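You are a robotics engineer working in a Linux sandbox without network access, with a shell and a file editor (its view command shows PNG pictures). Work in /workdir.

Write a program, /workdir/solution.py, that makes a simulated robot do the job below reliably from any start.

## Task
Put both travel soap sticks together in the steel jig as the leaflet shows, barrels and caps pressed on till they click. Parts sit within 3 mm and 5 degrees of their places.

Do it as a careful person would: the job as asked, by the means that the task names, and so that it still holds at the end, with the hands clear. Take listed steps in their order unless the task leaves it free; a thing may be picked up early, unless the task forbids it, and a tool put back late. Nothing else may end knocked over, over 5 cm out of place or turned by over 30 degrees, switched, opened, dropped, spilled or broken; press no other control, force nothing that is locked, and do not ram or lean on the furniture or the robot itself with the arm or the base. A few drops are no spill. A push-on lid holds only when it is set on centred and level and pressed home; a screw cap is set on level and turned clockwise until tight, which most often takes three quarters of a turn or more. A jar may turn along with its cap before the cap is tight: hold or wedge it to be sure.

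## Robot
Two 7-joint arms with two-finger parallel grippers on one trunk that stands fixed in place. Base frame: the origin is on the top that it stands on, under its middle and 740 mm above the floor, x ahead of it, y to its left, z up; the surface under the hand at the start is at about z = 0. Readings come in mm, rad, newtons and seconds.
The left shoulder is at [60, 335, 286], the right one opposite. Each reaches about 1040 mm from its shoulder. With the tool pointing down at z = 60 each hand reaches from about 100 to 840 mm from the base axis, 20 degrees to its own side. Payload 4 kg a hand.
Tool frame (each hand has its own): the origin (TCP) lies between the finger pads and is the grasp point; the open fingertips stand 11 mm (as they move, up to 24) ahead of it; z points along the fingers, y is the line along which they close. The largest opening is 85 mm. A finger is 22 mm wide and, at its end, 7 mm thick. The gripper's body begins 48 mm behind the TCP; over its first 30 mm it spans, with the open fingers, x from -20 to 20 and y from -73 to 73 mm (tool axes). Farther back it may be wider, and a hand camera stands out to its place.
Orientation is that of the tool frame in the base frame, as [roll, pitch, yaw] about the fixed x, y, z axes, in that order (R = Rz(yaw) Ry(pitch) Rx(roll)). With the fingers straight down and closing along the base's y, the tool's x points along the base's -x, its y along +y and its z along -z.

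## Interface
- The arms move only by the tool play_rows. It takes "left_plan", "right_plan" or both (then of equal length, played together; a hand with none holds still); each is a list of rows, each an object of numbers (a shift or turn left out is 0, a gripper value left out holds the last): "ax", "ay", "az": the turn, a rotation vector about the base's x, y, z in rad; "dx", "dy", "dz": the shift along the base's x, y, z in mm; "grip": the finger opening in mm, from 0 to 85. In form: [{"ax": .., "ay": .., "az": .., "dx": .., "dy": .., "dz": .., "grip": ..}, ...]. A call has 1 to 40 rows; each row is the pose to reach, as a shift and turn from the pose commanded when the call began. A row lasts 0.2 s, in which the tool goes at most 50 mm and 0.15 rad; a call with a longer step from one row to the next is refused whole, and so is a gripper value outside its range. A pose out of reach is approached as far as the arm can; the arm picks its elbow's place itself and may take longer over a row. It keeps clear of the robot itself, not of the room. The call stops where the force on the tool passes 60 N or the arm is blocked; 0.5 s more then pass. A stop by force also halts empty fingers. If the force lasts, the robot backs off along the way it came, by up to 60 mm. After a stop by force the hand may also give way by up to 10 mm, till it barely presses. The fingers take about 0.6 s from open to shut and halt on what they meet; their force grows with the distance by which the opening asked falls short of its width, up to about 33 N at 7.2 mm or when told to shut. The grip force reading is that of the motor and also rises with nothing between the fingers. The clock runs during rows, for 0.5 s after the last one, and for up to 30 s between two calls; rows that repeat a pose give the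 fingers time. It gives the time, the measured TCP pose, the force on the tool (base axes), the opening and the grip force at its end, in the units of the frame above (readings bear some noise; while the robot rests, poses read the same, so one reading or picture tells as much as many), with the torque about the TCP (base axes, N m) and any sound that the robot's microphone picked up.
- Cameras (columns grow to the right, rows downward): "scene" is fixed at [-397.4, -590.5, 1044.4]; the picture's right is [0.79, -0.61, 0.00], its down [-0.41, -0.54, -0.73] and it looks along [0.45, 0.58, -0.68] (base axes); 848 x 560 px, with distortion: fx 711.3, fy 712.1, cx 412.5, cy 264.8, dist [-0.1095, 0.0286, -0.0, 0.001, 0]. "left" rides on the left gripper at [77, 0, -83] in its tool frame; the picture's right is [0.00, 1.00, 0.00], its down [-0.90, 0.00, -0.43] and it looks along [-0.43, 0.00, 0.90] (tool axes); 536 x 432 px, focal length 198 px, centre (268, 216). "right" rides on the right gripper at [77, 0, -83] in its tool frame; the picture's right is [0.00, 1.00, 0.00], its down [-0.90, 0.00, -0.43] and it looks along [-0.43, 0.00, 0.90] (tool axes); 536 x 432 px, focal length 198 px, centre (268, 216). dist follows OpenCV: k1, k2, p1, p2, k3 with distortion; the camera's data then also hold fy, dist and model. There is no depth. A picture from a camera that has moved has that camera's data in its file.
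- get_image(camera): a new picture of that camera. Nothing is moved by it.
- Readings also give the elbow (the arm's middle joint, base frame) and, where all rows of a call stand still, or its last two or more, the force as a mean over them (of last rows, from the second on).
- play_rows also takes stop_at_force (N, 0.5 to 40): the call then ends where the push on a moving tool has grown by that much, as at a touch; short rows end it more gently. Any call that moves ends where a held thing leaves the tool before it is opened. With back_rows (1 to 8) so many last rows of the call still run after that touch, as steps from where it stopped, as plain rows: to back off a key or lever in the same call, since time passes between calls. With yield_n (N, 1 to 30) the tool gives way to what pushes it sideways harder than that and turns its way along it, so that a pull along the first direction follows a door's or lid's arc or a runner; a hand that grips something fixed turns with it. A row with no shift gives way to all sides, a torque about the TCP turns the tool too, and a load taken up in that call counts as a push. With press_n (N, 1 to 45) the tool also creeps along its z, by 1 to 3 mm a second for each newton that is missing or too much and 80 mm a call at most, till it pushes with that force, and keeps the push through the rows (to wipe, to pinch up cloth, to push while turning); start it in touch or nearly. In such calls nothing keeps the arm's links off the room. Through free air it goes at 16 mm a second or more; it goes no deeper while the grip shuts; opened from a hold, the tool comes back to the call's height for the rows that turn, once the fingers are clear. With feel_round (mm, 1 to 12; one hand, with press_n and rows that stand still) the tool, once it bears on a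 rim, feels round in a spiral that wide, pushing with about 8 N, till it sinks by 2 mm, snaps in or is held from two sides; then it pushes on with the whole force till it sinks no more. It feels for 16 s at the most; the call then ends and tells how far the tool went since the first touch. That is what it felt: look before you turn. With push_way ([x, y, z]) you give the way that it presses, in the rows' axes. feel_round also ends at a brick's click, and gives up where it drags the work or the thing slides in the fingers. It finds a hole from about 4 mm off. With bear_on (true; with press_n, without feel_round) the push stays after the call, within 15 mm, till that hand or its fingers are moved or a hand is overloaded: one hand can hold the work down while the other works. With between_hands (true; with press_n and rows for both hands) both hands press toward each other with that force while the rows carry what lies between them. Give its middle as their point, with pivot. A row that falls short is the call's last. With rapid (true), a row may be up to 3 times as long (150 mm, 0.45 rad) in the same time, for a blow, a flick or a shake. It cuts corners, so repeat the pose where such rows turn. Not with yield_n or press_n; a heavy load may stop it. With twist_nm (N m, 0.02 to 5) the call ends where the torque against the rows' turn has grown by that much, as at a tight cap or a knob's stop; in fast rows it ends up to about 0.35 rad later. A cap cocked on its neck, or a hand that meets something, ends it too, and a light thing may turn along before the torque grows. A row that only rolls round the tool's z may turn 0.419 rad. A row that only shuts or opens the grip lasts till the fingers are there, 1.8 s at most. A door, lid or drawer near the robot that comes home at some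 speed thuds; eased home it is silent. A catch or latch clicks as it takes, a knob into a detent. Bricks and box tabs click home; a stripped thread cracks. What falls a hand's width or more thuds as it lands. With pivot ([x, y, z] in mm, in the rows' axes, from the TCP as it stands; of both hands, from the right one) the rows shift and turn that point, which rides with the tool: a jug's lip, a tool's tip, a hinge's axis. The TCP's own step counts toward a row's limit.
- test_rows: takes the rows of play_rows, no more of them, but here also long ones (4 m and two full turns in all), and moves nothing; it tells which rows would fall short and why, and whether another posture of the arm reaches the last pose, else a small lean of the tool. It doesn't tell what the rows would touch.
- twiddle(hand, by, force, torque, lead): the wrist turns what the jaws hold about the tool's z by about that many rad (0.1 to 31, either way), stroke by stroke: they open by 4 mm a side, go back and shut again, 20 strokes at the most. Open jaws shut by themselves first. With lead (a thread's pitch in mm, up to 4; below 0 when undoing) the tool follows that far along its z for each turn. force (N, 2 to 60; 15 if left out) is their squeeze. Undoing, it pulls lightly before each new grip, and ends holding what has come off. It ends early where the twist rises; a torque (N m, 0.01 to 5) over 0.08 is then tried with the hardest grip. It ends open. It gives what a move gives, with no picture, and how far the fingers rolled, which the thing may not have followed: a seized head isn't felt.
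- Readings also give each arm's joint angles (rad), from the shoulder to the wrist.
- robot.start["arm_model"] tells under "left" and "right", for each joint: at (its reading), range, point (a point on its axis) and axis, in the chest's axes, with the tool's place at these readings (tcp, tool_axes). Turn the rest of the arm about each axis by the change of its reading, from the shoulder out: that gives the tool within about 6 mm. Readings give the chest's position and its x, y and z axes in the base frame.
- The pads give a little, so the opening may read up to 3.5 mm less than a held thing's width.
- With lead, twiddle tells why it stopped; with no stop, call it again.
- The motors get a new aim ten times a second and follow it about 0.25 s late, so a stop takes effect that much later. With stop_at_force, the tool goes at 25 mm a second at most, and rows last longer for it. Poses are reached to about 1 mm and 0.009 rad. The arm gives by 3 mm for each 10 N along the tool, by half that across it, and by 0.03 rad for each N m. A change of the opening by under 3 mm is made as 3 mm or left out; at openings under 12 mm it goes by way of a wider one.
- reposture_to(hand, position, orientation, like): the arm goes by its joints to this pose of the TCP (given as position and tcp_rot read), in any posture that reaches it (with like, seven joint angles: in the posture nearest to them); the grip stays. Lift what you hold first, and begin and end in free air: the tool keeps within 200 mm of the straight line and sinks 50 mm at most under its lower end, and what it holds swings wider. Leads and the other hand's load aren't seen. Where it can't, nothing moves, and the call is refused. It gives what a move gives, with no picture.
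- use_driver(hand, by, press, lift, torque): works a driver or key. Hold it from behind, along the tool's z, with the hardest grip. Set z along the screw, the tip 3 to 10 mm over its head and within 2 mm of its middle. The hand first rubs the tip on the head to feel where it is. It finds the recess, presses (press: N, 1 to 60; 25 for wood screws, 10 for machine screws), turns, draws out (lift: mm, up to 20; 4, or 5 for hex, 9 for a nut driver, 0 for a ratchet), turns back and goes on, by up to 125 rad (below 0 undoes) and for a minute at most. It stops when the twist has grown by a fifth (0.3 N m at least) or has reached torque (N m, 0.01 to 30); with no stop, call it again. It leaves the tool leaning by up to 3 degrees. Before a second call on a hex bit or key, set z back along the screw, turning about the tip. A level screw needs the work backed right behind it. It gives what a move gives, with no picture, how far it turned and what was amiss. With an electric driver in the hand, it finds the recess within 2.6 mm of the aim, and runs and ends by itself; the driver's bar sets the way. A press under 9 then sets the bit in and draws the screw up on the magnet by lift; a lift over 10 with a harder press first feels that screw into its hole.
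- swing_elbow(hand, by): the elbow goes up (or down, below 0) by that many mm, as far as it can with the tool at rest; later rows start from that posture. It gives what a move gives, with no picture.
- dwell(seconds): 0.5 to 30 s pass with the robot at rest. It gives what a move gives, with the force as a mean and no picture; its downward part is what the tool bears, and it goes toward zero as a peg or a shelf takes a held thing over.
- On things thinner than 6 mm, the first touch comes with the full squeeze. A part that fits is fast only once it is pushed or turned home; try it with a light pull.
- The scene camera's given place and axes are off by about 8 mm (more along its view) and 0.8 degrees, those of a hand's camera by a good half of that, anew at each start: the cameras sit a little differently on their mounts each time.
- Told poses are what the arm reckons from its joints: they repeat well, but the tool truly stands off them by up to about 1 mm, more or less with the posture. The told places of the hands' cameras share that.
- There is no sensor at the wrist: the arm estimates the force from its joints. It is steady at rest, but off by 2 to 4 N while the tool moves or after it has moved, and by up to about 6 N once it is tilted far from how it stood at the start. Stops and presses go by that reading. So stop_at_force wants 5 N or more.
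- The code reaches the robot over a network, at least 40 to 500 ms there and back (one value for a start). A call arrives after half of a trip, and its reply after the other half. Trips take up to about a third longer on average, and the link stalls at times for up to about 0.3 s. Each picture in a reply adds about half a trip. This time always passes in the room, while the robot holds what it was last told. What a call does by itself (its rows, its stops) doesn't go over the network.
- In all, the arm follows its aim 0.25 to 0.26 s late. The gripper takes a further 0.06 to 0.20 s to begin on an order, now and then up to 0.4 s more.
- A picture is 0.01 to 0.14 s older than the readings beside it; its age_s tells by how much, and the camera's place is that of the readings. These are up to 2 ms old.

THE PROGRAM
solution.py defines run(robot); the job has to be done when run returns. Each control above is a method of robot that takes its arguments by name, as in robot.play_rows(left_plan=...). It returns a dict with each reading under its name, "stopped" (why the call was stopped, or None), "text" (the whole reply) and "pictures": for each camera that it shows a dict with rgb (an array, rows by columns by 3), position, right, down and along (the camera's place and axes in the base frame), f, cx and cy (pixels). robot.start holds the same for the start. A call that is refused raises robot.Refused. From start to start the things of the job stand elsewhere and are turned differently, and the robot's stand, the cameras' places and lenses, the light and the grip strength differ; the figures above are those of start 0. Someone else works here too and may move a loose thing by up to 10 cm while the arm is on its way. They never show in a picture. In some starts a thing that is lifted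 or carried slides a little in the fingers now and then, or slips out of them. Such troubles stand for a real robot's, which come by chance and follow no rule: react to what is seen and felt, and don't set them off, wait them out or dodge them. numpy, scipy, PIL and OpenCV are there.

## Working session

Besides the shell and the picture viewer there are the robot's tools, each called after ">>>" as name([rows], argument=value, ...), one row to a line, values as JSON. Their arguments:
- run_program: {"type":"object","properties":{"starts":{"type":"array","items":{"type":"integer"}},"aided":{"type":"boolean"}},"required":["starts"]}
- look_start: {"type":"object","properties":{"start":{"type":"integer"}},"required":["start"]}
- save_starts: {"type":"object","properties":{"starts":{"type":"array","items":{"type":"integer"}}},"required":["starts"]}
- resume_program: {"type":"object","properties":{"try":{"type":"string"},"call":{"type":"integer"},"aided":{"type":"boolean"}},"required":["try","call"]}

Start 0 reads:
time_s: 0.0
left_position: [495.1, 539.5, 298.9]
left_tcp_rot: [3.141, 0.0, 3.14]
left_contact_force: [0.0, 0.0, 0.0]
left_moment: [0.0, 0.0, 0.0]
left_gripper_width: 85.1
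left_grip_force: 0.1
left_joint angles: [0.017, 0.49, 0.777, 1.356, -0.34, 1.429, -2.395]
left_elbow: [262.2, 333.1, 654.8]
right_position: [376.2, 5.5, 256.5]
right_tcp_rot: [3.141, 0.0, 3.141]
right_contact_force: [0.0, 0.0, 0.0]
right_moment: [0.0, 0.0, 0.0]
right_gripper_width: 85.1
right_grip_force: 0.0
right_joint angles: [0.805, 0.405, -0.01, 1.511, 0.005, 1.225, 2.325]
right_elbow: [179.1, -214.1, 673.2]
chest position: [-0.3, -0.0, 286.0]
chest axes: [[1.0, -0.0002, 0.0], [0.0002, 1.0, 0.0], [0.0, 0.0, 1.0]]
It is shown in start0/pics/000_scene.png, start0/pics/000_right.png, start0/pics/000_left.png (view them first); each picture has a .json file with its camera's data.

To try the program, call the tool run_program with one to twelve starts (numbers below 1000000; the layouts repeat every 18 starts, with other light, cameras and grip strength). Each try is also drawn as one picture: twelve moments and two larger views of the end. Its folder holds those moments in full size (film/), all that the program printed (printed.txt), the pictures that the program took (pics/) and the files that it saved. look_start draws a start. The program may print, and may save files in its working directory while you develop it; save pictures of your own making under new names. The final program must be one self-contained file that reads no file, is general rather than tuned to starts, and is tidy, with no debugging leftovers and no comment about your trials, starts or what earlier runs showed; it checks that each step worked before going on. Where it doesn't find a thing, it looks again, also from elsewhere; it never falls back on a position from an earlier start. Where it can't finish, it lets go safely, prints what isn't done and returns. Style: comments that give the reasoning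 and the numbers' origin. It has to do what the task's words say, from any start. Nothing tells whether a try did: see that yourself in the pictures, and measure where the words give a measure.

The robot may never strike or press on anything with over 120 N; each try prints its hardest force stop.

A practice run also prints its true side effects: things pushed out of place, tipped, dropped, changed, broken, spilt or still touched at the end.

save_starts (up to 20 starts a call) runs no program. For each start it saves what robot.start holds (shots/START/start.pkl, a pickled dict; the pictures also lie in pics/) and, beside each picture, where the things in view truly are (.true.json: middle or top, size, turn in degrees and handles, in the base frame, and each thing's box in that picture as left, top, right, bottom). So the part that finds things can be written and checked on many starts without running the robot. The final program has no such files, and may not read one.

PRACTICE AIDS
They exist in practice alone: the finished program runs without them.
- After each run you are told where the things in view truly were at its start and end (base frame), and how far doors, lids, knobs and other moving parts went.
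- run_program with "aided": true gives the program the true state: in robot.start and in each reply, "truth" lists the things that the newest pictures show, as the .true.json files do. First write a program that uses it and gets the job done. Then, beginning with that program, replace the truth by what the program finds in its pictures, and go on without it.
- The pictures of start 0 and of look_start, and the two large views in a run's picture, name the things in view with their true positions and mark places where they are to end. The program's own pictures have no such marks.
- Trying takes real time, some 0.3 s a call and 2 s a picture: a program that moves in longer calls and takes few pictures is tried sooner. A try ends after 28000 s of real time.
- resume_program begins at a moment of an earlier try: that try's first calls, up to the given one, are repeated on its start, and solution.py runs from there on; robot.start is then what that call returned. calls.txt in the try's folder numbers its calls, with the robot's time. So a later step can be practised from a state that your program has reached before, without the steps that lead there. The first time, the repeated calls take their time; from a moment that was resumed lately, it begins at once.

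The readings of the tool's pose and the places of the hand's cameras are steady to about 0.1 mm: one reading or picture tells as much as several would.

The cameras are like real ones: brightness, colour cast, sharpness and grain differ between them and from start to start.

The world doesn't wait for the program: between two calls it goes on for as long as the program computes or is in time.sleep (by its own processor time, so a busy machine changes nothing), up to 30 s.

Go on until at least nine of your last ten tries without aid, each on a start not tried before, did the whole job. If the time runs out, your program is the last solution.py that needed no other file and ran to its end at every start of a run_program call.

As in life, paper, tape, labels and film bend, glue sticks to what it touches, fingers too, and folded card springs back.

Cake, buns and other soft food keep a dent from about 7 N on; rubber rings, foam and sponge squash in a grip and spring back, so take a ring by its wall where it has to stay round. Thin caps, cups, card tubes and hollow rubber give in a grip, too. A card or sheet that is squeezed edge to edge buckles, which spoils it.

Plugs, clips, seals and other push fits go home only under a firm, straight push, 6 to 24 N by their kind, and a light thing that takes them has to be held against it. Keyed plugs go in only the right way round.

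```bash
cd /workdir; ls -laR . | head -50; cat start0/pics/*.json; nproc; free -g
```

```text
.:
total 16
drwxr-xr-x  4 agent agent 4096 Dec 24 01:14 .
drwxr-xr-x 22 root  root  4096 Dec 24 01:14 ..
drwxr-xr-x  2 agent agent 4096 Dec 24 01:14 pics
drwxr-xr-x  3 agent agent 4096 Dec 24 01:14 start0

./pics:
total 8
drwxr-xr-x 2 agent agent 4096 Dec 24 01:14 .
drwxr-xr-x 4 agent agent 4096 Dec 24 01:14 ..

./start0:
total 12
drwxr-xr-x 3 agent agent 4096 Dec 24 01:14 .
drwxr-xr-x 4 agent agent 4096 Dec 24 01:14 ..
drwxr-xr-x 2 agent agent 4096 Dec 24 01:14 pics

./start0/pics:
total 1184
drwxr-xr-x 2 agent agent   4096 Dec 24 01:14 .
drwxr-xr-x 3 agent agent   4096 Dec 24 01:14 ..
-rw-r--r-- 1 agent agent    194 Jan  1  1970 000_left.json
-rw-r--r-- 1 agent agent 245404 Jan  1  1970 000_left.png
-rw-r--r-- 1 agent agent    191 Jan  1  1970 000_right.json
-rw-r--r-- 1 agent agent 365261 Jan  1  1970 000_right.png
-rw-r--r-- 1 agent agent    272 Jan  1  1970 000_scene.json
-rw-r--r-- 1 agent agent 574213 Jan  1  1970 000_scene.png
{"position": [419.0, 540.5, 382.6], "right": [0.0009, 1.0, -0.0013], "down": [0.9025, -0.0003, 0.4308], "along": [0.4308, -0.0015, -0.9025], "f": 198.0, "cx": 268.0, "cy": 216.0, "age_s": 0.075}{"position": [299.2, 6.0, 339.2], "right": [0.0005, 1.0, -0.0008], "down": [0.9026, -0.0001, 0.4305], "along": [0.4305, -0.001, -0.9026], "f": 198.0, "cx": 268.0, "cy": 216.0, "age_s": 0.096}{"position": [-397.4, -590.5, 1044.4], "right": [0.7942, -0.6077, 0.0], "down": [-0.4121, -0.5385, -0.735], "along": [0.4467, 0.5837, -0.6781], "f": 711.3, "cx": 412.5, "cy": 264.8, "fy": 712.1, "dist": [-0.1095, 0.0286, -0.0, 0.001, 0], "model": "radial", "age_s": 0.079}2
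               total        used        free      shared  buff/cache   available
Mem:               3           0           3           0           0           3
Swap:              0           0           0
```

View /workdir/start0/pics/000_scene.png

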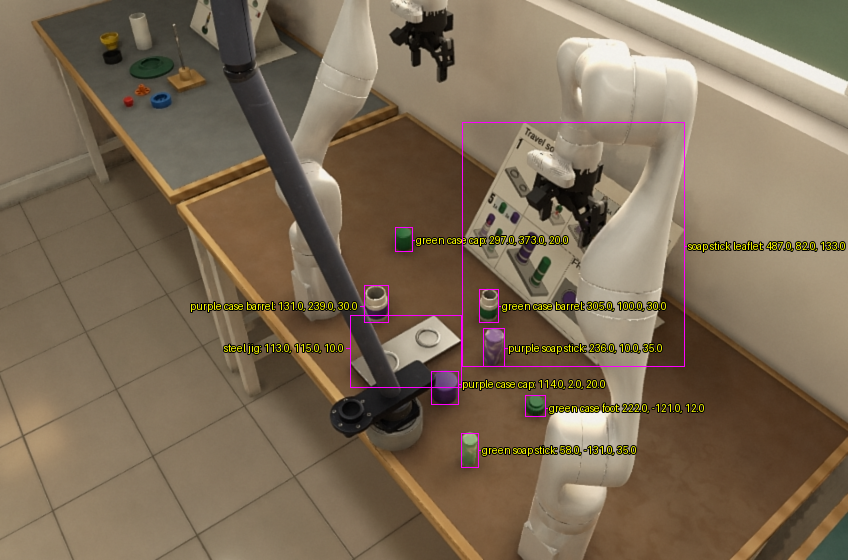

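View /workdir/start0/pics/000_right.png

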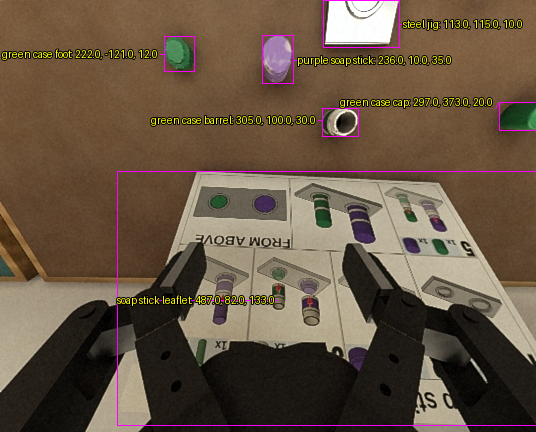

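View /workdir/start0/pics/000_left.png

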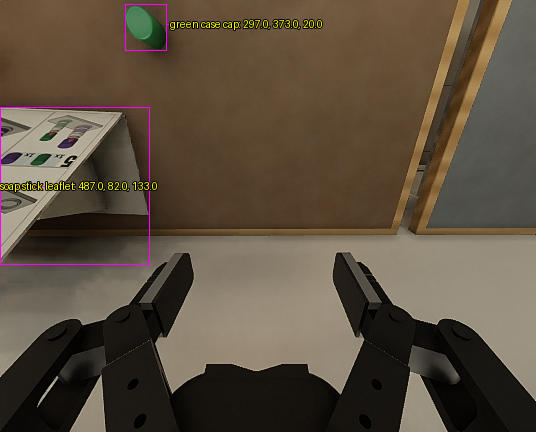

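>>> save_starts(starts=[0,1,2,3,4,5,6,7,8,9,10,11,12,13,14,15,16,17])

```text
shots/0: start.pkl, pics/000_scene.true.json, pics/000_right.true.json, pics/000_left.true.json
shots/1: start.pkl, pics/000_scene.true.json, pics/000_right.true.json, pics/000_left.true.json
shots/2: start.pkl, pics/000_scene.true.json, pics/000_right.true.json, pics/000_left.true.json
shots/3: start.pkl, pics/000_scene.true.json, pics/000_right.true.json, pics/000_left.true.json
shots/4: start.pkl, pics/000_scene.true.json, pics/000_right.true.json, pics/000_left.true.json
shots/5: start.pkl, pics/000_scene.true.json, pics/000_right.true.json, pics/000_left.true.json
shots/6: start.pkl, pics/000_scene.true.json, pics/000_right.true.json, pics/000_left.true.json
shots/7: start.pkl, pics/000_scene.true.json, pics/000_right.true.json, pics/000_left.true.json
shots/8: start.pkl, pics/000_scene.true.json, pics/000_right.true.json, pics/000_left.true.json
shots/9: start.pkl, pics/000_scene.true.json, pics/000_right.true.json, pics/000_left.true.json
shots/10: start.pkl, pics/000_scene.true.json, pics/000_right.true.json, pics/000_left.true.json
shots/11: start.pkl, pics/000_scene.true.json, pics/000_right.true.json, pics/000_left.true.json
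shots/12: start.pkl, pics/000_scene.true.json, pics/000_right.true.json, pics/000_left.true.json
shots/13: start.pkl, pics/000_scene.true.json, pics/000_right.true.json, pics/000_left.true.json
shots/14: start.pkl, pics/000_scene.true.json, pics/000_right.true.json, pics/000_left.true.json
shots/15: start.pkl, pics/000_scene.true.json, pics/000_right.true.json, pics/000_left.true.json
shots/16: start.pkl, pics/000_scene.true.json, pics/000_right.true.json, pics/000_left.true.json
shots/17: start.pkl, pics/000_scene.true.json, pics/000_right.true.json, pics/000_left.true.json
```

```bash
cd /workdir; ls shots/0 shots/0/pics; cat shots/0/pics/000_scene.true.json; echo; python3 -c "
import pickle
d=pickle.load(open('shots/0/start.pkl','rb'))
for k,v in d.items():
    if k=='pictures':
        for c,p in v.items(): print(c,{a:(b if a!='rgb' else b.shape) for a,b in p.items()})
    else: print(k,repr(v))
"; python3 -V; pip list 2>/dev/null
```

```text
shots/0:
pics
start.pkl

shots/0/pics:
000_left.json
000_left.png
000_left.true.json
000_right.json
000_right.png
000_right.true.json
000_scene.json
000_scene.png
000_scene.true.json
{"time_s": 0.0, "things": [{"name": "steel jig", "centre": [113.0, 115.0, 10.0], "size": [200.0, 85.0, 20.0], "yaw": 0.0, "tilt": 0, "foot_top_z": [0.0, 20.0], "box": [350, 315, 461, 387]}, {"name": "purple soap stick", "centre": [236.0, 10.0, 35.0], "size": [34.0, 34.0, 70.0], "yaw": -55.0, "tilt": 0, "foot_top_z": [0.0, 70.0], "box": [483, 328, 504, 366]}, {"name": "green case foot", "centre": [222.0, -121.0, 12.0], "size": [35.0, 35.0, 23.0], "yaw": 158.0, "tilt": 0, "foot_top_z": [0.0, 23.0], "box": [525, 395, 545, 416]}, {"name": "green soap stick", "centre": [58.0, -131.0, 35.0], "size": [24.0, 24.0, 70.0], "yaw": 19.0, "tilt": 0, "foot_top_z":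 [0.0, 70.0], "box": [461, 433, 478, 467]}, {"name": "purple case barrel", "centre": [131.0, 239.0, 30.0], "size": [45.0, 45.0, 60.0], "yaw": -101.0, "tilt": 0, "foot_top_z": [0.0, 60.0], "box": [364, 285, 388, 322]}, {"name": "purple case cap", "centre": [114.0, 2.0, 20.0], "size": [46.0, 46.0, 40.0], "yaw": -1.0, "tilt": 0, "foot_top_z": [0.0, 40.0], "box": [431, 371, 458, 404]}, {"name": "green case barrel", "centre": [305.0, 100.0, 30.0], "size": [35.0, 35.0, 60.0], "yaw": 22.0, "tilt": 0, "foot_top_z": [0.0, 60.0], "box": [479, 289, 498, 322]}, {"name": "green case cap", "centre": [297.0, 373.0, 20.0], "size": [36.0, 36.0, 40.0], "yaw": 24.0, "tilt": 0, "foot_top_z": [0.0, 40.0], "box": [395, 227, 412, 251]}, {"name": "soap stick leaflet", "centre": [487.0, 82.0, 133.0], "size": [420.0, 193.0, 265.0], "yaw": -93.0, "tilt": 0, "foot_top_z": [0.0, 265.0], "box": [462, 122, 684, 366]}]}
stopped None
text 'time_s: 0.0\nleft_position: [495.1, 539.5, 298.9]\nleft_tcp_rot: [3.141, 0.0, 3.14]\nleft_contact_force: [0.0, 0.0, 0.0]\nleft_moment: [0.0, 0.0, 0.0]\nleft_gripper_width: 85.1\nleft_grip_force: 0.1\nleft_joint angles: [0.017, 0.49, 0.777, 1.356, -0.34, 1.429, -2.395]\nleft_elbow: [262.2, 333.1, 654.8]\nright_position: [376.2, 5.5, 256.5]\nright_tcp_rot: [3.141, 0.0, 3.141]\nright_contact_force: [0.0, 0.0, 0.0]\nright_moment: [0.0, 0.0, 0.0]\nright_gripper_width: 85.1\nright_grip_force: 0.0\nright_joint angles: [0.805, 0.405, -0.01, 1.511, 0.005, 1.225, 2.325]\nright_elbow: [179.1, -214.1, 673.2]\nchest position: [-0.3, -0.0, 286.0]\nchest axes: [[1.0, -0.0002, 0.0], [0.0002, 1.0, 0.0], [0.0, 0.0, 1.0]]'
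time_s 0.0
left_position [495.1, 539.5, 298.9]
left_tcp_rot [3.141, 0.0, 3.14]
left_contact_force [0.0, 0.0, 0.0]
left_moment [0.0, 0.0, 0.0]
left_gripper_width 85.1
left_grip_force 0.1
left_joint angles [0.017, 0.49, 0.777, 1.356, -0.34, 1.429, -2.395]
left_elbow [262.2, 333.1, 654.8]
right_position [376.2, 5.5, 256.5]
right_tcp_rot [3.141, 0.0, 3.141]
right_contact_force [0.0, 0.0, 0.0]
right_moment [0.0, 0.0, 0.0]
right_gripper_width 85.1
right_grip_force 0.0
right_joint angles [0.805, 0.405, -0.01, 1.511, 0.005, 1.225, 2.325]
right_elbow [179.1, -214.1, 673.2]
chest position [-0.3, -0.0, 286.0]
chest axes [[1.0, -0.0002, 0.0], [0.0002, 1.0, 0.0], [0.0, 0.0, 1.0]]
scene {'position': array([-397.4, -590.5, 1044.4]), 'right': array([ 0.7942, -0.6077,  0.    ]), 'down': array([-0.4121, -0.5385, -0.735 ]), 'along': array([ 0.4467,  0.5837, -0.6781]), 'f': 711.3, 'cx': 412.5, 'cy': 264.8, 'fy': 712.1, 'dist': array([-0.1095,  0.0286, -0.    ,  0.001 ,  0.    ]), 'model': 'radial', 'age_s': 0.079, 'rgb': (560, 848, 3)}
right {'position': array([299.2,   6. , 339.2]), 'right': array([ 5.e-04,  1.e+00, -8.e-04]), 'down': array([ 9.026e-01, -1.000e-04,  4.305e-01]), 'along': array([ 0.4305, -0.001 , -0.9026]), 'f': 198.0, 'cx': 268.0, 'cy': 216.0, 'age_s': 0.096, 'rgb': (432, 536, 3)}
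left {'position': array([419. , 540.5, 382.6]), 'right': array([ 9.0e-04,  1.0e+00, -1.3e-03]), 'down': array([ 9.025e-01, -3.000e-04,  4.308e-01]), 'along': array([ 0.4308, -0.0015, -0.9025]), 'f': 198.0, 'cx': 268.0, 'cy': 216.0, 'age_s': 0.075, 'rgb': (432, 536, 3)}
arm_model {'left': {'at': [0.01833, 0.49026, 0.77632, 1.35682, -0.34051, 1.4296, -2.39494], 'range': [[-3.05433, 3.05433], [-2.19911, 2.19911], [-3.05433, 3.05433], [0.03491, 2.53073], [-3.05433, 3.05433], [-2.04204, 2.04204], [-3.05433, 3.05433]], 'point': [[60.0, 330.0, -128.3], [60.1, 335.4, 0.0], [159.3, 339.9, 185.6], [262.1, 333.5, 369.1], [417.6, 468.9, 337.7], [494.8, 539.9, 322.7], [495.0, 539.6, 155.3]], 'axis': [[0.0, 0.0, -1.0], [0.0183, 0.9998, 0.0], [0.4707, -0.0086, 0.8822], [-0.605, 0.7246, 0.3299], [0.7275, 0.6715, -0.1409], [-0.6784, 0.7347, -0.0008], [0.0005, -0.0007, -1.0]], 'slides': [False, False, False, False, False, False, False], 'tcp': [495.1, 539.5, 13.2], 'tool_axes': [[-1.0, 0.001, -0.0005], [0.001, 1.0, -0.0007], [0.0005, -0.0007, -1.0]]}, 'right': {'at': [0.80512, 0.40474, -0.011, 1.51215, 0.00489, 1.2247, 2.32425], 'range': [[-3.05433, 3.05433], [-2.19911, 2.19911], [-3.05433, 3.05433], [0.03491, 2.53073], [-3.05433, 3.05433], [-2.04204, 2.04204], [-3.05433, 3.05433]], 'point': [[60.0, -330.0, -128.3], [63.9, -333.7, 0.0], [125.9, -278.4, 193.4], [178.7, -214.3, 386.8], [308.2, -67.0, 316.2], [376.3, 5.7, 280.2], [376.2, 5.8, 112.8]], 'axis': [[0.0, 0.0, 1.0], [-0.7209, 0.693, 0.0], [-0.2729, -0.2839, -0.9192], [-0.7279, 0.6857, 0.0043], [-0.644, -0.6858, 0.3392], [-0.729, 0.6845, -0.0003], [-0.0002, 0.0002, 1.0]], 'slides': [False, False, False, False, False, False, False], 'tcp': [376.3, 5.8, -29.3], 'tool_axes': [[-1.0, 0.0004, -0.0002], [0.0004, 1.0, -0.0002], [0.0002, -0.0002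, -1.0]]}}
Python 3.13.15
```

```bash
cd /workdir; python3 -c "
import json,pickle
for s in range(18):
    T={}
    for c in ['scene','left','right']:
        for t in json.load(open(f'shots/{s}/pics/000_{c}.true.json'))['things']: T[t['name']]=t
    d=pickle.load(open(f'shots/{s}/start.pkl','rb'))
    print('---',s,d['left_position'],d['right_position'],d['left_tcp_rot'],d['right_tcp_rot'],d['pictures']['scene']['position'],d['chest position'])
    for n in sorted(T):
        t=T[n]; print('   ',n,t['centre'],t['size'],t['yaw'],t['tilt'],{k:v for k,v in t.items() if k not in ('name','centre','size','yaw','tilt','box','foot_top_z')})
"
python3 -c "
from PIL import Image
for k in range(3):
    im=Image.new('RGB',(848*2,560*3))
    for i in range(6):
        im.paste(Image.open(f'/workdir/shots/{k*6+i}/pics/000_scene.png'),((i%2)*848,(i//2)*560))
    im.save(f'/workdir/m{k}.png')
"; python3 -c "import cv2,scipy,numpy;print(cv2.__version__,scipy.__version__,numpy.__version__)"
```

```text
--- 0 [495.1, 539.5, 298.9] [376.2, 5.5, 256.5] [3.141, 0.0, 3.14] [3.141, 0.0, 3.141] [-397.4 -590.5 1044.4] [-0.3, -0.0, 286.0]
    green case barrel [305.0, 100.0, 30.0] [35.0, 35.0, 60.0] 22.0 0 {}
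    green case cap [297.0, 373.0, 20.0] [36.0, 36.0, 40.0] 24.0 0 {}
    green case foot [222.0, -121.0, 12.0] [35.0, 35.0, 23.0] 158.0 0 {}
    green soap stick [58.0, -131.0, 35.0] [24.0, 24.0, 70.0] 19.0 0 {}
    purple case barrel [131.0, 239.0, 30.0] [45.0, 45.0, 60.0] -101.0 0 {}
    purple case cap [114.0, 2.0, 20.0] [46.0, 46.0, 40.0] -1.0 0 {}
    purple soap stick [236.0, 10.0, 35.0] [34.0, 34.0, 70.0] -55.0 0 {}
    soap stick leaflet [487.0, 82.0, 133.0] [420.0, 193.0, 265.0] -93.0 0 {}
    steel jig [113.0, 115.0, 10.0] [200.0, 85.0, 20.0] 0.0 0 {}
--- 1 [475.8, 356.5, 261.7] [367.9, -78.9, 343.6] [-3.142, 0.0, 3.142] [3.142, 0.0, -3.142] [-264.6  492.5  845.3] [-0.1, -0.3, 285.8]
    green case barrel [10.0, -213.0, 30.0] [35.0, 35.0, 60.0] 173.0 0 {}
    green case cap [249.0, -26.0, 20.0] [36.0, 36.0, 40.0] 170.0 0 {}
    green case foot [137.0, -86.0, 12.0] [35.0, 35.0, 23.0] -160.0 0 {}
    green soap stick [273.0, -217.0, 35.0] [24.0, 24.0, 70.0] -89.0 0 {}
    purple case barrel [212.0, -120.0, 30.0] [45.0, 45.0, 60.0] -3.0 0 {}
    purple case cap [286.0, -147.0, 20.0] [46.0, 46.0, 40.0] 33.0 0 {}
    purple case foot [339.0, 34.0, 12.0] [45.0, 45.0, 23.0] -38.0 0 {}
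    purple soap stick [225.0, 230.0, 35.0] [34.0, 34.0, 70.0] 85.0 0 {}
    soap stick leaflet [516.0, -78.0, 133.0] [420.0, 193.0, 265.0] -85.0 0 {}
    steel jig [65.0, 173.0, 10.0] [200.0, 85.0, 20.0] -177.0 0 {}
--- 2 [539.1, 69.8, 338.9] [398.0, -370.3, 288.4] [3.141, 0.002, -3.142] [3.142, 0.002, 3.141] [ -41.4    8.9 1002.9] [0.1, 0.1, 285.9]
    green case barrel [257.0, 193.0, 30.0] [35.0, 35.0, 60.0] 58.0 0 {}
    green case cap [318.0, 268.0, 20.0] [36.0, 36.0, 40.0] -123.0 0 {}
    green case foot [90.0, 116.0, 12.0] [35.0, 35.0, 23.0] 6.0 0 {}
    green soap stick [142.0, -309.0, 35.0] [24.0, 24.0, 70.0] -7.0 0 {}
    purple case barrel [40.0, -95.0, 30.0] [45.0, 45.0, 60.0] -11.0 0 {}
    purple case cap [170.0, -218.0, 20.0] [46.0, 46.0, 40.0] 13.0 0 {}
    purple case foot [163.0, 237.0, 12.0] [45.0, 45.0, 23.0] 87.0 0 {}
    purple soap stick [292.0, -11.0, 35.0] [34.0, 34.0, 70.0] -50.0 0 {}
    soap stick leaflet [445.0, -36.0, 133.0] [420.0, 193.0, 265.0] -94.0 0 {}
    steel jig [171.0, -33.0, 10.0] [200.0, 85.0, 20.0] -70.0 0 {}
--- 3 [444.6, 117.0, 331.2] [454.2, -299.1, 339.6] [-3.142, 0.0, 3.142] [-3.141, 0.003, 3.14] [-211.4  577.   704. ] [-0.1, 0.0, 285.9]
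    green case barrel [314.0, 263.0, 30.0] [35.0, 35.0, 60.0] -6.0 0 {}
    green case cap [83.0, -14.0, 20.0] [36.0, 36.0, 40.0] -165.0 0 {}
    green case foot [255.0, -350.0, 12.0] [35.0, 35.0, 23.0] 139.0 0 {}
    green soap stick [103.0, -113.0, 35.0] [24.0, 24.0, 70.0] -90.0 0 {}
    purple case barrel [260.0, -178.0, 30.0] [45.0, 45.0, 60.0] 79.0 0 {}
    purple case cap [53.0, -177.0, 20.0] [46.0, 46.0, 40.0] 27.0 0 {}
    purple case foot [40.0, 110.0, 12.0] [45.0, 45.0, 23.0] -84.0 0 {}
    purple soap stick [74.0, 224.0, 35.0] [34.0, 34.0, 70.0] 109.0 0 {}
    soap stick leaflet [479.0, -104.0, 133.0] [420.0, 193.0, 265.0] -92.0 0 {}
    steel jig [244.0, -38.0, 10.0] [200.0, 85.0, 20.0] 29.0 0 {}
--- 4 [501.1, 210.5, 301.6] [430.6, -161.1, 311.9] [3.142, 0.0, -3.142] [3.141, 0.002, 3.142] [-299.1  379.5  793.4] [-0.0, -0.1, 285.6]
    green case barrel [71.0, 55.0, 30.0] [35.0, 35.0, 60.0] -93.0 0 {}
    green case cap [233.0, 143.0, 20.0] [36.0, 36.0, 40.0] 165.0 0 {}
    green case foot [111.0, -19.0, 12.0] [35.0, 35.0, 23.0] 123.0 0 {}
    green soap stick [323.0, -238.0, 35.0] [24.0, 24.0, 70.0] -72.0 0 {}
    purple case barrel [122.0, -235.0, 30.0] [45.0, 45.0, 60.0] 93.0 0 {}
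    purple case cap [320.0, -31.0, 20.0] [46.0, 46.0, 40.0] -178.0 0 {}
    purple case foot [76.0, -117.0, 12.0] [45.0, 45.0, 23.0] -100.0 0 {}
    purple soap stick [78.0, 162.0, 35.0] [34.0, 34.0, 70.0] 63.0 0 {}
    soap stick leaflet [489.0, -122.0, 133.0] [420.0, 193.0, 265.0] -82.0 0 {}
    steel jig [198.0, -50.0, 10.0] [200.0, 85.0, 20.0] -90.0 0 {}
--- 5 [450.4, 94.0, 283.1] [381.8, -256.7, 346.5] [-3.141, 0.0, 3.142] [-3.141, 0.0, 3.142] [484.8 -69.7 986.2] [-0.3, 0.1, 285.9]
    green case barrel [252.0, -110.0, 30.0] [35.0, 35.0, 60.0] 74.0 0 {}
    green case cap [219.0, -243.0, 20.0] [36.0, 36.0, 40.0] -39.0 0 {}
    green case foot [71.0, 210.0, 12.0] [35.0, 35.0, 23.0] -129.0 0 {}
    green soap stick [19.0, 80.0, 35.0] [24.0, 24.0, 70.0] 155.0 0 {}
    purple case barrel [232.0, -34.0, 30.0] [45.0, 45.0, 60.0] -158.0 0 {}
    purple case cap [270.0, 171.0, 20.0] [46.0, 46.0, 40.0] 16.0 0 {}
    purple case foot [145.0, -149.0, 12.0] [45.0, 45.0, 23.0] 173.0 0 {}
    purple soap stick [208.0, -315.0, 35.0] [34.0, 34.0, 70.0] 125.0 0 {}
    steel jig [102.0, 50.0, 10.0] [200.0, 85.0, 20.0] 90.0 0 {}
--- 6 [452.6, 82.4, 267.5] [455.9, -296.5, 260.8] [3.141, 0.0, -3.14] [-3.14, 0.002, -3.14] [606.9 534.6 672.6] [-0.2, -0.1, 285.8]
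    green case barrel [271.0, -254.0, 30.0] [35.0, 35.0, 60.0] -70.0 0 {}
    green case cap [24.0, -229.0, 20.0] [36.0, 36.0, 40.0] 152.0 0 {}
    green case foot [143.0, 269.0, 12.0] [35.0, 35.0, 23.0] 171.0 0 {}
    green soap stick [111.0, 132.0, 35.0] [24.0, 24.0, 70.0] -156.0 0 {}
    purple case barrel [59.0, 226.0, 30.0] [45.0, 45.0, 60.0] -146.0 0 {}
    purple case cap [288.0, 133.0, 20.0] [46.0, 46.0, 40.0] -72.0 0 {}
    purple case foot [125.0, -254.0, 12.0] [45.0, 45.0, 23.0] 2.0 0 {}
    purple soap stick [229.0, -174.0, 35.0] [34.0, 34.0, 70.0] -71.0 0 {}
    steel jig [205.0, -38.0, 10.0] [200.0, 85.0, 20.0] 39.0 0 {}
--- 7 [375.0, -30.2, 338.0] [425.9, -538.6, 263.2] [3.141, 0.0, 3.141] [3.141, 0.0, 3.14] [-556.5 1021.4 1139.8] [-0.1, 0.0, 285.9]
    green case barrel [-12.0, 189.0, 30.0] [35.0, 35.0, 60.0] -81.0 0 {}
    green case cap [187.0, 127.0, 20.0] [36.0, 36.0, 40.0] -110.0 0 {}
    green case foot [79.0, -53.0, 12.0] [35.0, 35.0, 23.0] 101.0 0 {}
    green soap stick [300.0, -345.0, 35.0] [24.0, 24.0, 70.0] -127.0 0 {}
    purple case barrel [97.0, -223.0, 30.0] [45.0, 45.0, 60.0] -170.0 0 {}
    purple case cap [183.0, -343.0, 20.0] [46.0, 46.0, 40.0] 36.0 0 {}
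    purple case foot [95.0, 164.0, 12.0] [45.0, 45.0, 23.0] -122.0 0 {}
    purple soap stick [88.0, 64.0, 35.0] [34.0, 34.0, 70.0] -74.0 0 {}
    soap stick leaflet [504.0, 2.0, 133.0] [420.0, 193.0, 265.0] -85.0 0 {}
    steel jig [240.0, -79.0, 10.0] [200.0, 85.0, 20.0] -109.0 0 {}
--- 8 [366.4, 83.3, 349.5] [439.7, -393.6, 290.7] [-3.141, 0.0, 3.14] [3.14, 0.0, -3.138] [-171.9  390.5  832.8] [-0.0, 0.1, 285.9]
    green case barrel [166.0, 22.0, 30.0] [35.0, 35.0, 60.0] -69.0 0 {}
    green case cap [113.0, 159.0, 20.0] [36.0, 36.0, 40.0] 98.0 0 {}
    green case foot [282.0, -247.0, 12.0] [35.0, 35.0, 23.0] 9.0 0 {}
    green soap stick [332.0, -119.0, 35.0] [24.0, 24.0, 70.0] 123.0 0 {}
    purple case barrel [255.0, 19.0, 30.0] [45.0, 45.0, 60.0] 156.0 0 {}
    purple case cap [208.0, -296.0, 20.0] [46.0, 46.0, 40.0] -35.0 0 {}
    purple soap stick [201.0, 217.0, 35.0] [34.0, 34.0, 70.0] 179.0 0 {}
    soap stick leaflet [473.0, -61.0, 133.0] [420.0, 193.0, 265.0] -88.0 0 {}
    steel jig [143.0, -137.0, 10.0] [200.0, 85.0, 20.0] -115.0 0 {}
--- 9 [447.3, 554.7, 293.2] [452.6, 81.1, 282.9] [3.141, 0.002, -3.142] [3.142, 0.0, 3.142] [-157.8 -260.5  950.2] [-0.1, -0.1, 285.7]
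    green case barrel [98.0, -43.0, 30.0] [35.0, 35.0, 60.0] 48.0 0 {}
    green case cap [277.0, 311.0, 20.0] [36.0, 36.0, 40.0] -28.0 0 {}
    green case foot [184.0, -78.0, 12.0] [35.0, 35.0, 23.0] -166.0 0 {}
    green soap stick [331.0, -36.0, 35.0] [24.0, 24.0, 70.0] -80.0 0 {}
    purple case barrel [241.0, 234.0, 30.0] [45.0, 45.0, 60.0] -121.0 0 {}
    purple case cap [26.0, -122.0, 20.0] [46.0, 46.0, 40.0] 169.0 0 {}
    purple case foot [31.0, 163.0, 12.0] [45.0, 45.0, 23.0] 82.0 0 {}
    purple soap stick [232.0, 428.0, 35.0] [34.0, 34.0, 70.0] -124.0 0 {}
    soap stick leaflet [514.0, 76.0, 133.0] [420.0, 193.0, 265.0] -87.0 0 {}
    steel jig [244.0, 88.0, 10.0] [200.0, 85.0, 20.0] -17.0 0 {}
--- 10 [449.6, 96.8, 255.6] [479.3, -256.0, 307.4] [3.141, -0.002, 3.141] [3.141, 0.002, 3.14] [-191.3  473.2  748.8] [0.1, -0.1, 285.8]
    green case barrel [252.0, 158.0, 30.0] [35.0, 35.0, 60.0] -112.0 0 {}
    green case cap [179.0, 27.0, 20.0] [36.0, 36.0, 40.0] -177.0 0 {}
    green case foot [259.0, -175.0, 12.0] [35.0, 35.0, 23.0] -69.0 0 {}
    green soap stick [202.0, -139.0, 35.0] [24.0, 24.0, 70.0] 84.0 0 {}
    purple case barrel [271.0, -322.0, 30.0] [45.0, 45.0, 60.0] 26.0 0 {}
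    purple case cap [15.0, -190.0, 20.0] [46.0, 46.0, 40.0] -156.0 0 {}
    purple case foot [87.0, 29.0, 12.0] [45.0, 45.0, 23.0] -12.0 0 {}
    purple soap stick [168.0, 130.0, 35.0] [34.0, 34.0, 70.0] -78.0 0 {}
    soap stick leaflet [500.0, -195.0, 133.0] [420.0, 193.0, 265.0] -90.0 0 {}
    steel jig [330.0, -20.0, 10.0] [200.0, 85.0, 20.0] 88.0 0 {}
--- 11 [456.0, 57.7, 243.2] [417.4, -463.9, 267.9] [3.142, 0.0, -3.142] [-3.141, 0.001, 3.14] [-70.2 407.5 813.8] [0.1, 0.0, 285.7]
    green case barrel [331.0, -135.0, 30.0] [35.0, 35.0, 60.0] -111.0 0 {}
    green case cap [189.0, 57.0, 20.0] [36.0, 36.0, 40.0] 89.0 0 {}
    green case foot [233.0, -386.0, 12.0] [35.0, 35.0, 23.0] 28.0 0 {}
    green soap stick [202.0, -280.0, 35.0] [24.0, 24.0, 70.0] 39.0 0 {}
    purple case barrel [31.0, -101.0, 30.0] [45.0, 45.0, 60.0] 166.0 0 {}
    purple case cap [99.0, -192.0, 20.0] [46.0, 46.0, 40.0] -105.0 0 {}
    purple case foot [103.0, 50.0, 12.0] [45.0, 45.0, 23.0] -2.0 0 {}
    purple soap stick [217.0, 162.0, 35.0] [34.0, 34.0, 70.0] 91.0 0 {}
    soap stick leaflet [525.0, -91.0, 133.0] [420.0, 193.0, 265.0] -88.0 0 {}
    steel jig [215.0, -92.0, 10.0] [200.0, 85.0, 20.0] -89.0 0 {}
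--- 12 [447.7, 105.0, 261.4] [418.0, -347.3, 330.2] [3.14, 0.0, 3.138] [-3.141, 0.001, -3.141] [-706.4 -984.4 1260.2] [-0.2, -0.0, 285.8]
    green case barrel [168.0, 259.0, 30.0] [35.0, 35.0, 60.0] 94.0 0 {}
    green case cap [277.0, 140.0, 20.0] [36.0, 36.0, 40.0] -68.0 0 {}
    green case foot [374.0, -204.0, 12.0] [35.0, 35.0, 23.0] 87.0 0 {}
    green soap stick [78.0, -49.0, 35.0] [24.0, 24.0, 70.0] -170.0 0 {}
    purple case barrel [38.0, 93.0, 30.0] [45.0, 45.0, 60.0] -161.0 0 {}
    purple case cap [24.0, -187.0, 20.0] [46.0, 46.0, 40.0] 31.0 0 {}
    purple case foot [238.0, 217.0, 12.0] [45.0, 45.0, 23.0] 118.0 0 {}
    purple soap stick [204.0, 92.0, 35.0] [34.0, 34.0, 70.0] -40.0 0 {}
    soap stick leaflet [497.0, 118.0, 133.0] [420.0, 193.0, 265.0] -95.0 0 {}
    steel jig [189.0, -96.0, 10.0] [200.0, 85.0, 20.0] 80.0 0 {}
--- 13 [463.0, 606.8, 291.8] [374.8, 36.6, 309.6] [3.141, 0.002, -3.142] [3.142, 0.0, 3.14] [-642.8 -600.8  795.2] [-0.0, -0.0, 285.8]
    green case barrel [252.0, 381.0, 30.0] [35.0, 35.0, 60.0] 140.0 0 {}
    green case cap [302.0, 234.0, 20.0] [36.0, 36.0, 40.0] 176.0 0 {}
    green case foot [90.0, 159.0, 12.0] [35.0, 35.0, 23.0] 111.0 0 {}
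    green soap stick [208.0, -13.0, 35.0] [24.0, 24.0, 70.0] -87.0 0 {}
    purple case barrel [369.0, -103.0, 30.0] [45.0, 45.0, 60.0] -155.0 0 {}
    purple case cap [71.0, -116.0, 20.0] [46.0, 46.0, 40.0] -49.0 0 {}
    purple soap stick [183.0, 326.0, 35.0] [34.0, 34.0, 70.0] -126.0 0 {}
    soap stick leaflet [482.0, 202.0, 133.0] [420.0, 193.0, 265.0] -97.0 0 {}
    steel jig [198.0, 150.0, 10.0] [200.0, 85.0, 20.0] -90.0 0 {}
--- 14 [453.4, -74.5, 349.6] [434.4, -614.6, 260.5] [3.142, 0.0, -3.142] [-3.141, 0.0, 3.142] [-559.4 1101.  1184.8] [0.2, 0.0, 285.9]
    green case barrel [355.0, -150.0, 30.0] [35.0, 35.0, 60.0] 114.0 0 {}
    green case cap [213.0, 252.0, 20.0] [36.0, 36.0, 40.0] 129.0 0 {}
    green case foot [208.0, -105.0, 12.0] [35.0, 35.0, 23.0] -64.0 0 {}
    green soap stick [129.0, -260.0, 35.0] [24.0, 24.0, 70.0] 159.0 0 {}
    purple case barrel [285.0, -195.0, 30.0] [45.0, 45.0, 60.0] -174.0 0 {}
    purple case cap [300.0, -276.0, 20.0] [46.0, 46.0, 40.0] 28.0 0 {}
    purple case foot [357.0, -38.0, 12.0] [45.0, 45.0, 23.0] -146.0 0 {}
    purple soap stick [6.0, 174.0, 35.0] [34.0, 34.0, 70.0] -42.0 0 {}
    soap stick leaflet [527.0, -81.0, 133.0] [420.0, 193.0, 265.0] -92.0 0 {}
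    steel jig [61.0, -180.0, 10.0] [200.0, 85.0, 20.0] -178.0 0 {}
--- 15 [453.3, 77.4, 335.6] [374.5, -393.9, 318.3] [-3.142, 0.0, 3.141] [-3.142, 0.0, 3.141] [-60.4 440.4 817.7] [0.1, -0.1, 285.8]
    green case barrel [19.0, -109.0, 30.0] [35.0, 35.0, 60.0] -123.0 0 {}
    green case cap [230.0, -21.0, 20.0] [36.0, 36.0, 40.0] 95.0 0 {}
    green case foot [60.0, -218.0, 12.0] [35.0, 35.0, 23.0] -93.0 0 {}
    green soap stick [191.0, -213.0, 35.0] [24.0, 24.0, 70.0] 138.0 0 {}
    purple case barrel [269.0, -331.0, 30.0] [45.0, 45.0, 60.0] -148.0 0 {}
    purple case cap [273.0, -218.0, 20.0] [46.0, 46.0, 40.0] -98.0 0 {}
    purple case foot [226.0, 100.0, 12.0] [45.0, 45.0, 23.0] 154.0 0 {}
    purple soap stick [194.0, 222.0, 35.0] [34.0, 34.0, 70.0] 138.0 0 {}
    soap stick leaflet [436.0, -113.0, 133.0] [420.0, 193.0, 265.0] -89.0 0 {}
    steel jig [123.0, -71.0, 10.0] [200.0, 85.0, 20.0] 96.0 0 {}
--- 16 [454.8, 599.3, 260.7] [450.8, 87.1, 240.3] [-3.142, 0.0, 3.141] [-3.14, -0.002, 3.141] [-245.1 -215.7  881.2] [0.2, 0.0, 285.8]
    green case barrel [352.0, 261.0, 30.0] [35.0, 35.0, 60.0] 170.0 0 {}
    green case cap [246.0, 435.0, 20.0] [36.0, 36.0, 40.0] -156.0 0 {}
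    green case foot [326.0, 56.0, 12.0] [35.0, 35.0, 23.0] -106.0 0 {}
    green soap stick [74.0, -27.0, 35.0] [24.0, 24.0, 70.0] 10.0 0 {}
    purple case barrel [131.0, -80.0, 30.0] [45.0, 45.0, 60.0] 164.0 0 {}
    purple case cap [364.0, -26.0, 20.0] [46.0, 46.0, 40.0] -16.0 0 {}
    purple case foot [285.0, 320.0, 12.0] [45.0, 45.0, 23.0] 54.0 0 {}
    purple soap stick [317.0, 139.0, 35.0] [34.0, 34.0, 70.0] 86.0 0 {}
    soap stick leaflet [524.0, 66.0, 133.0] [420.0, 193.0, 265.0] -92.0 0 {}
    steel jig [106.0, 185.0, 10.0] [200.0, 85.0, 20.0] 157.0 0 {}
--- 17 [434.4, 327.3, 304.9] [447.2, -109.4, 279.8] [3.141, 0.002, -3.14] [3.142, -0.002, 3.14] [-239.6 -351.5  817.2] [-0.2, -0.1, 285.8]
    green case barrel [151.0, -62.0, 30.0] [35.0, 35.0, 60.0] -65.0 0 {}
    green case cap [239.0, 286.0, 20.0] [36.0, 36.0, 40.0] 146.0 0 {}
    green case foot [226.0, -18.0, 12.0] [35.0, 35.0, 23.0] -56.0 0 {}
    green soap stick [182.0, 51.0, 35.0] [24.0, 24.0, 70.0] 51.0 0 {}
    purple case barrel [208.0, 119.0, 30.0] [45.0, 45.0, 60.0] -1.0 0 {}
    purple case cap [124.0, -164.0, 20.0] [46.0, 46.0, 40.0] 149.0 0 {}
    purple case foot [51.0, 123.0, 12.0] [45.0, 45.0, 23.0] 75.0 0 {}
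    purple soap stick [88.0, 250.0, 35.0] [34.0, 34.0, 70.0] 82.0 0 {}
    soap stick leaflet [498.0, 6.0, 133.0] [420.0, 193.0, 265.0] -94.0 0 {}
    steel jig [328.0, -58.0, 10.0] [200.0, 85.0, 20.0] -91.0 0 {}
4.12.0 1.16.1 2.3.5
```

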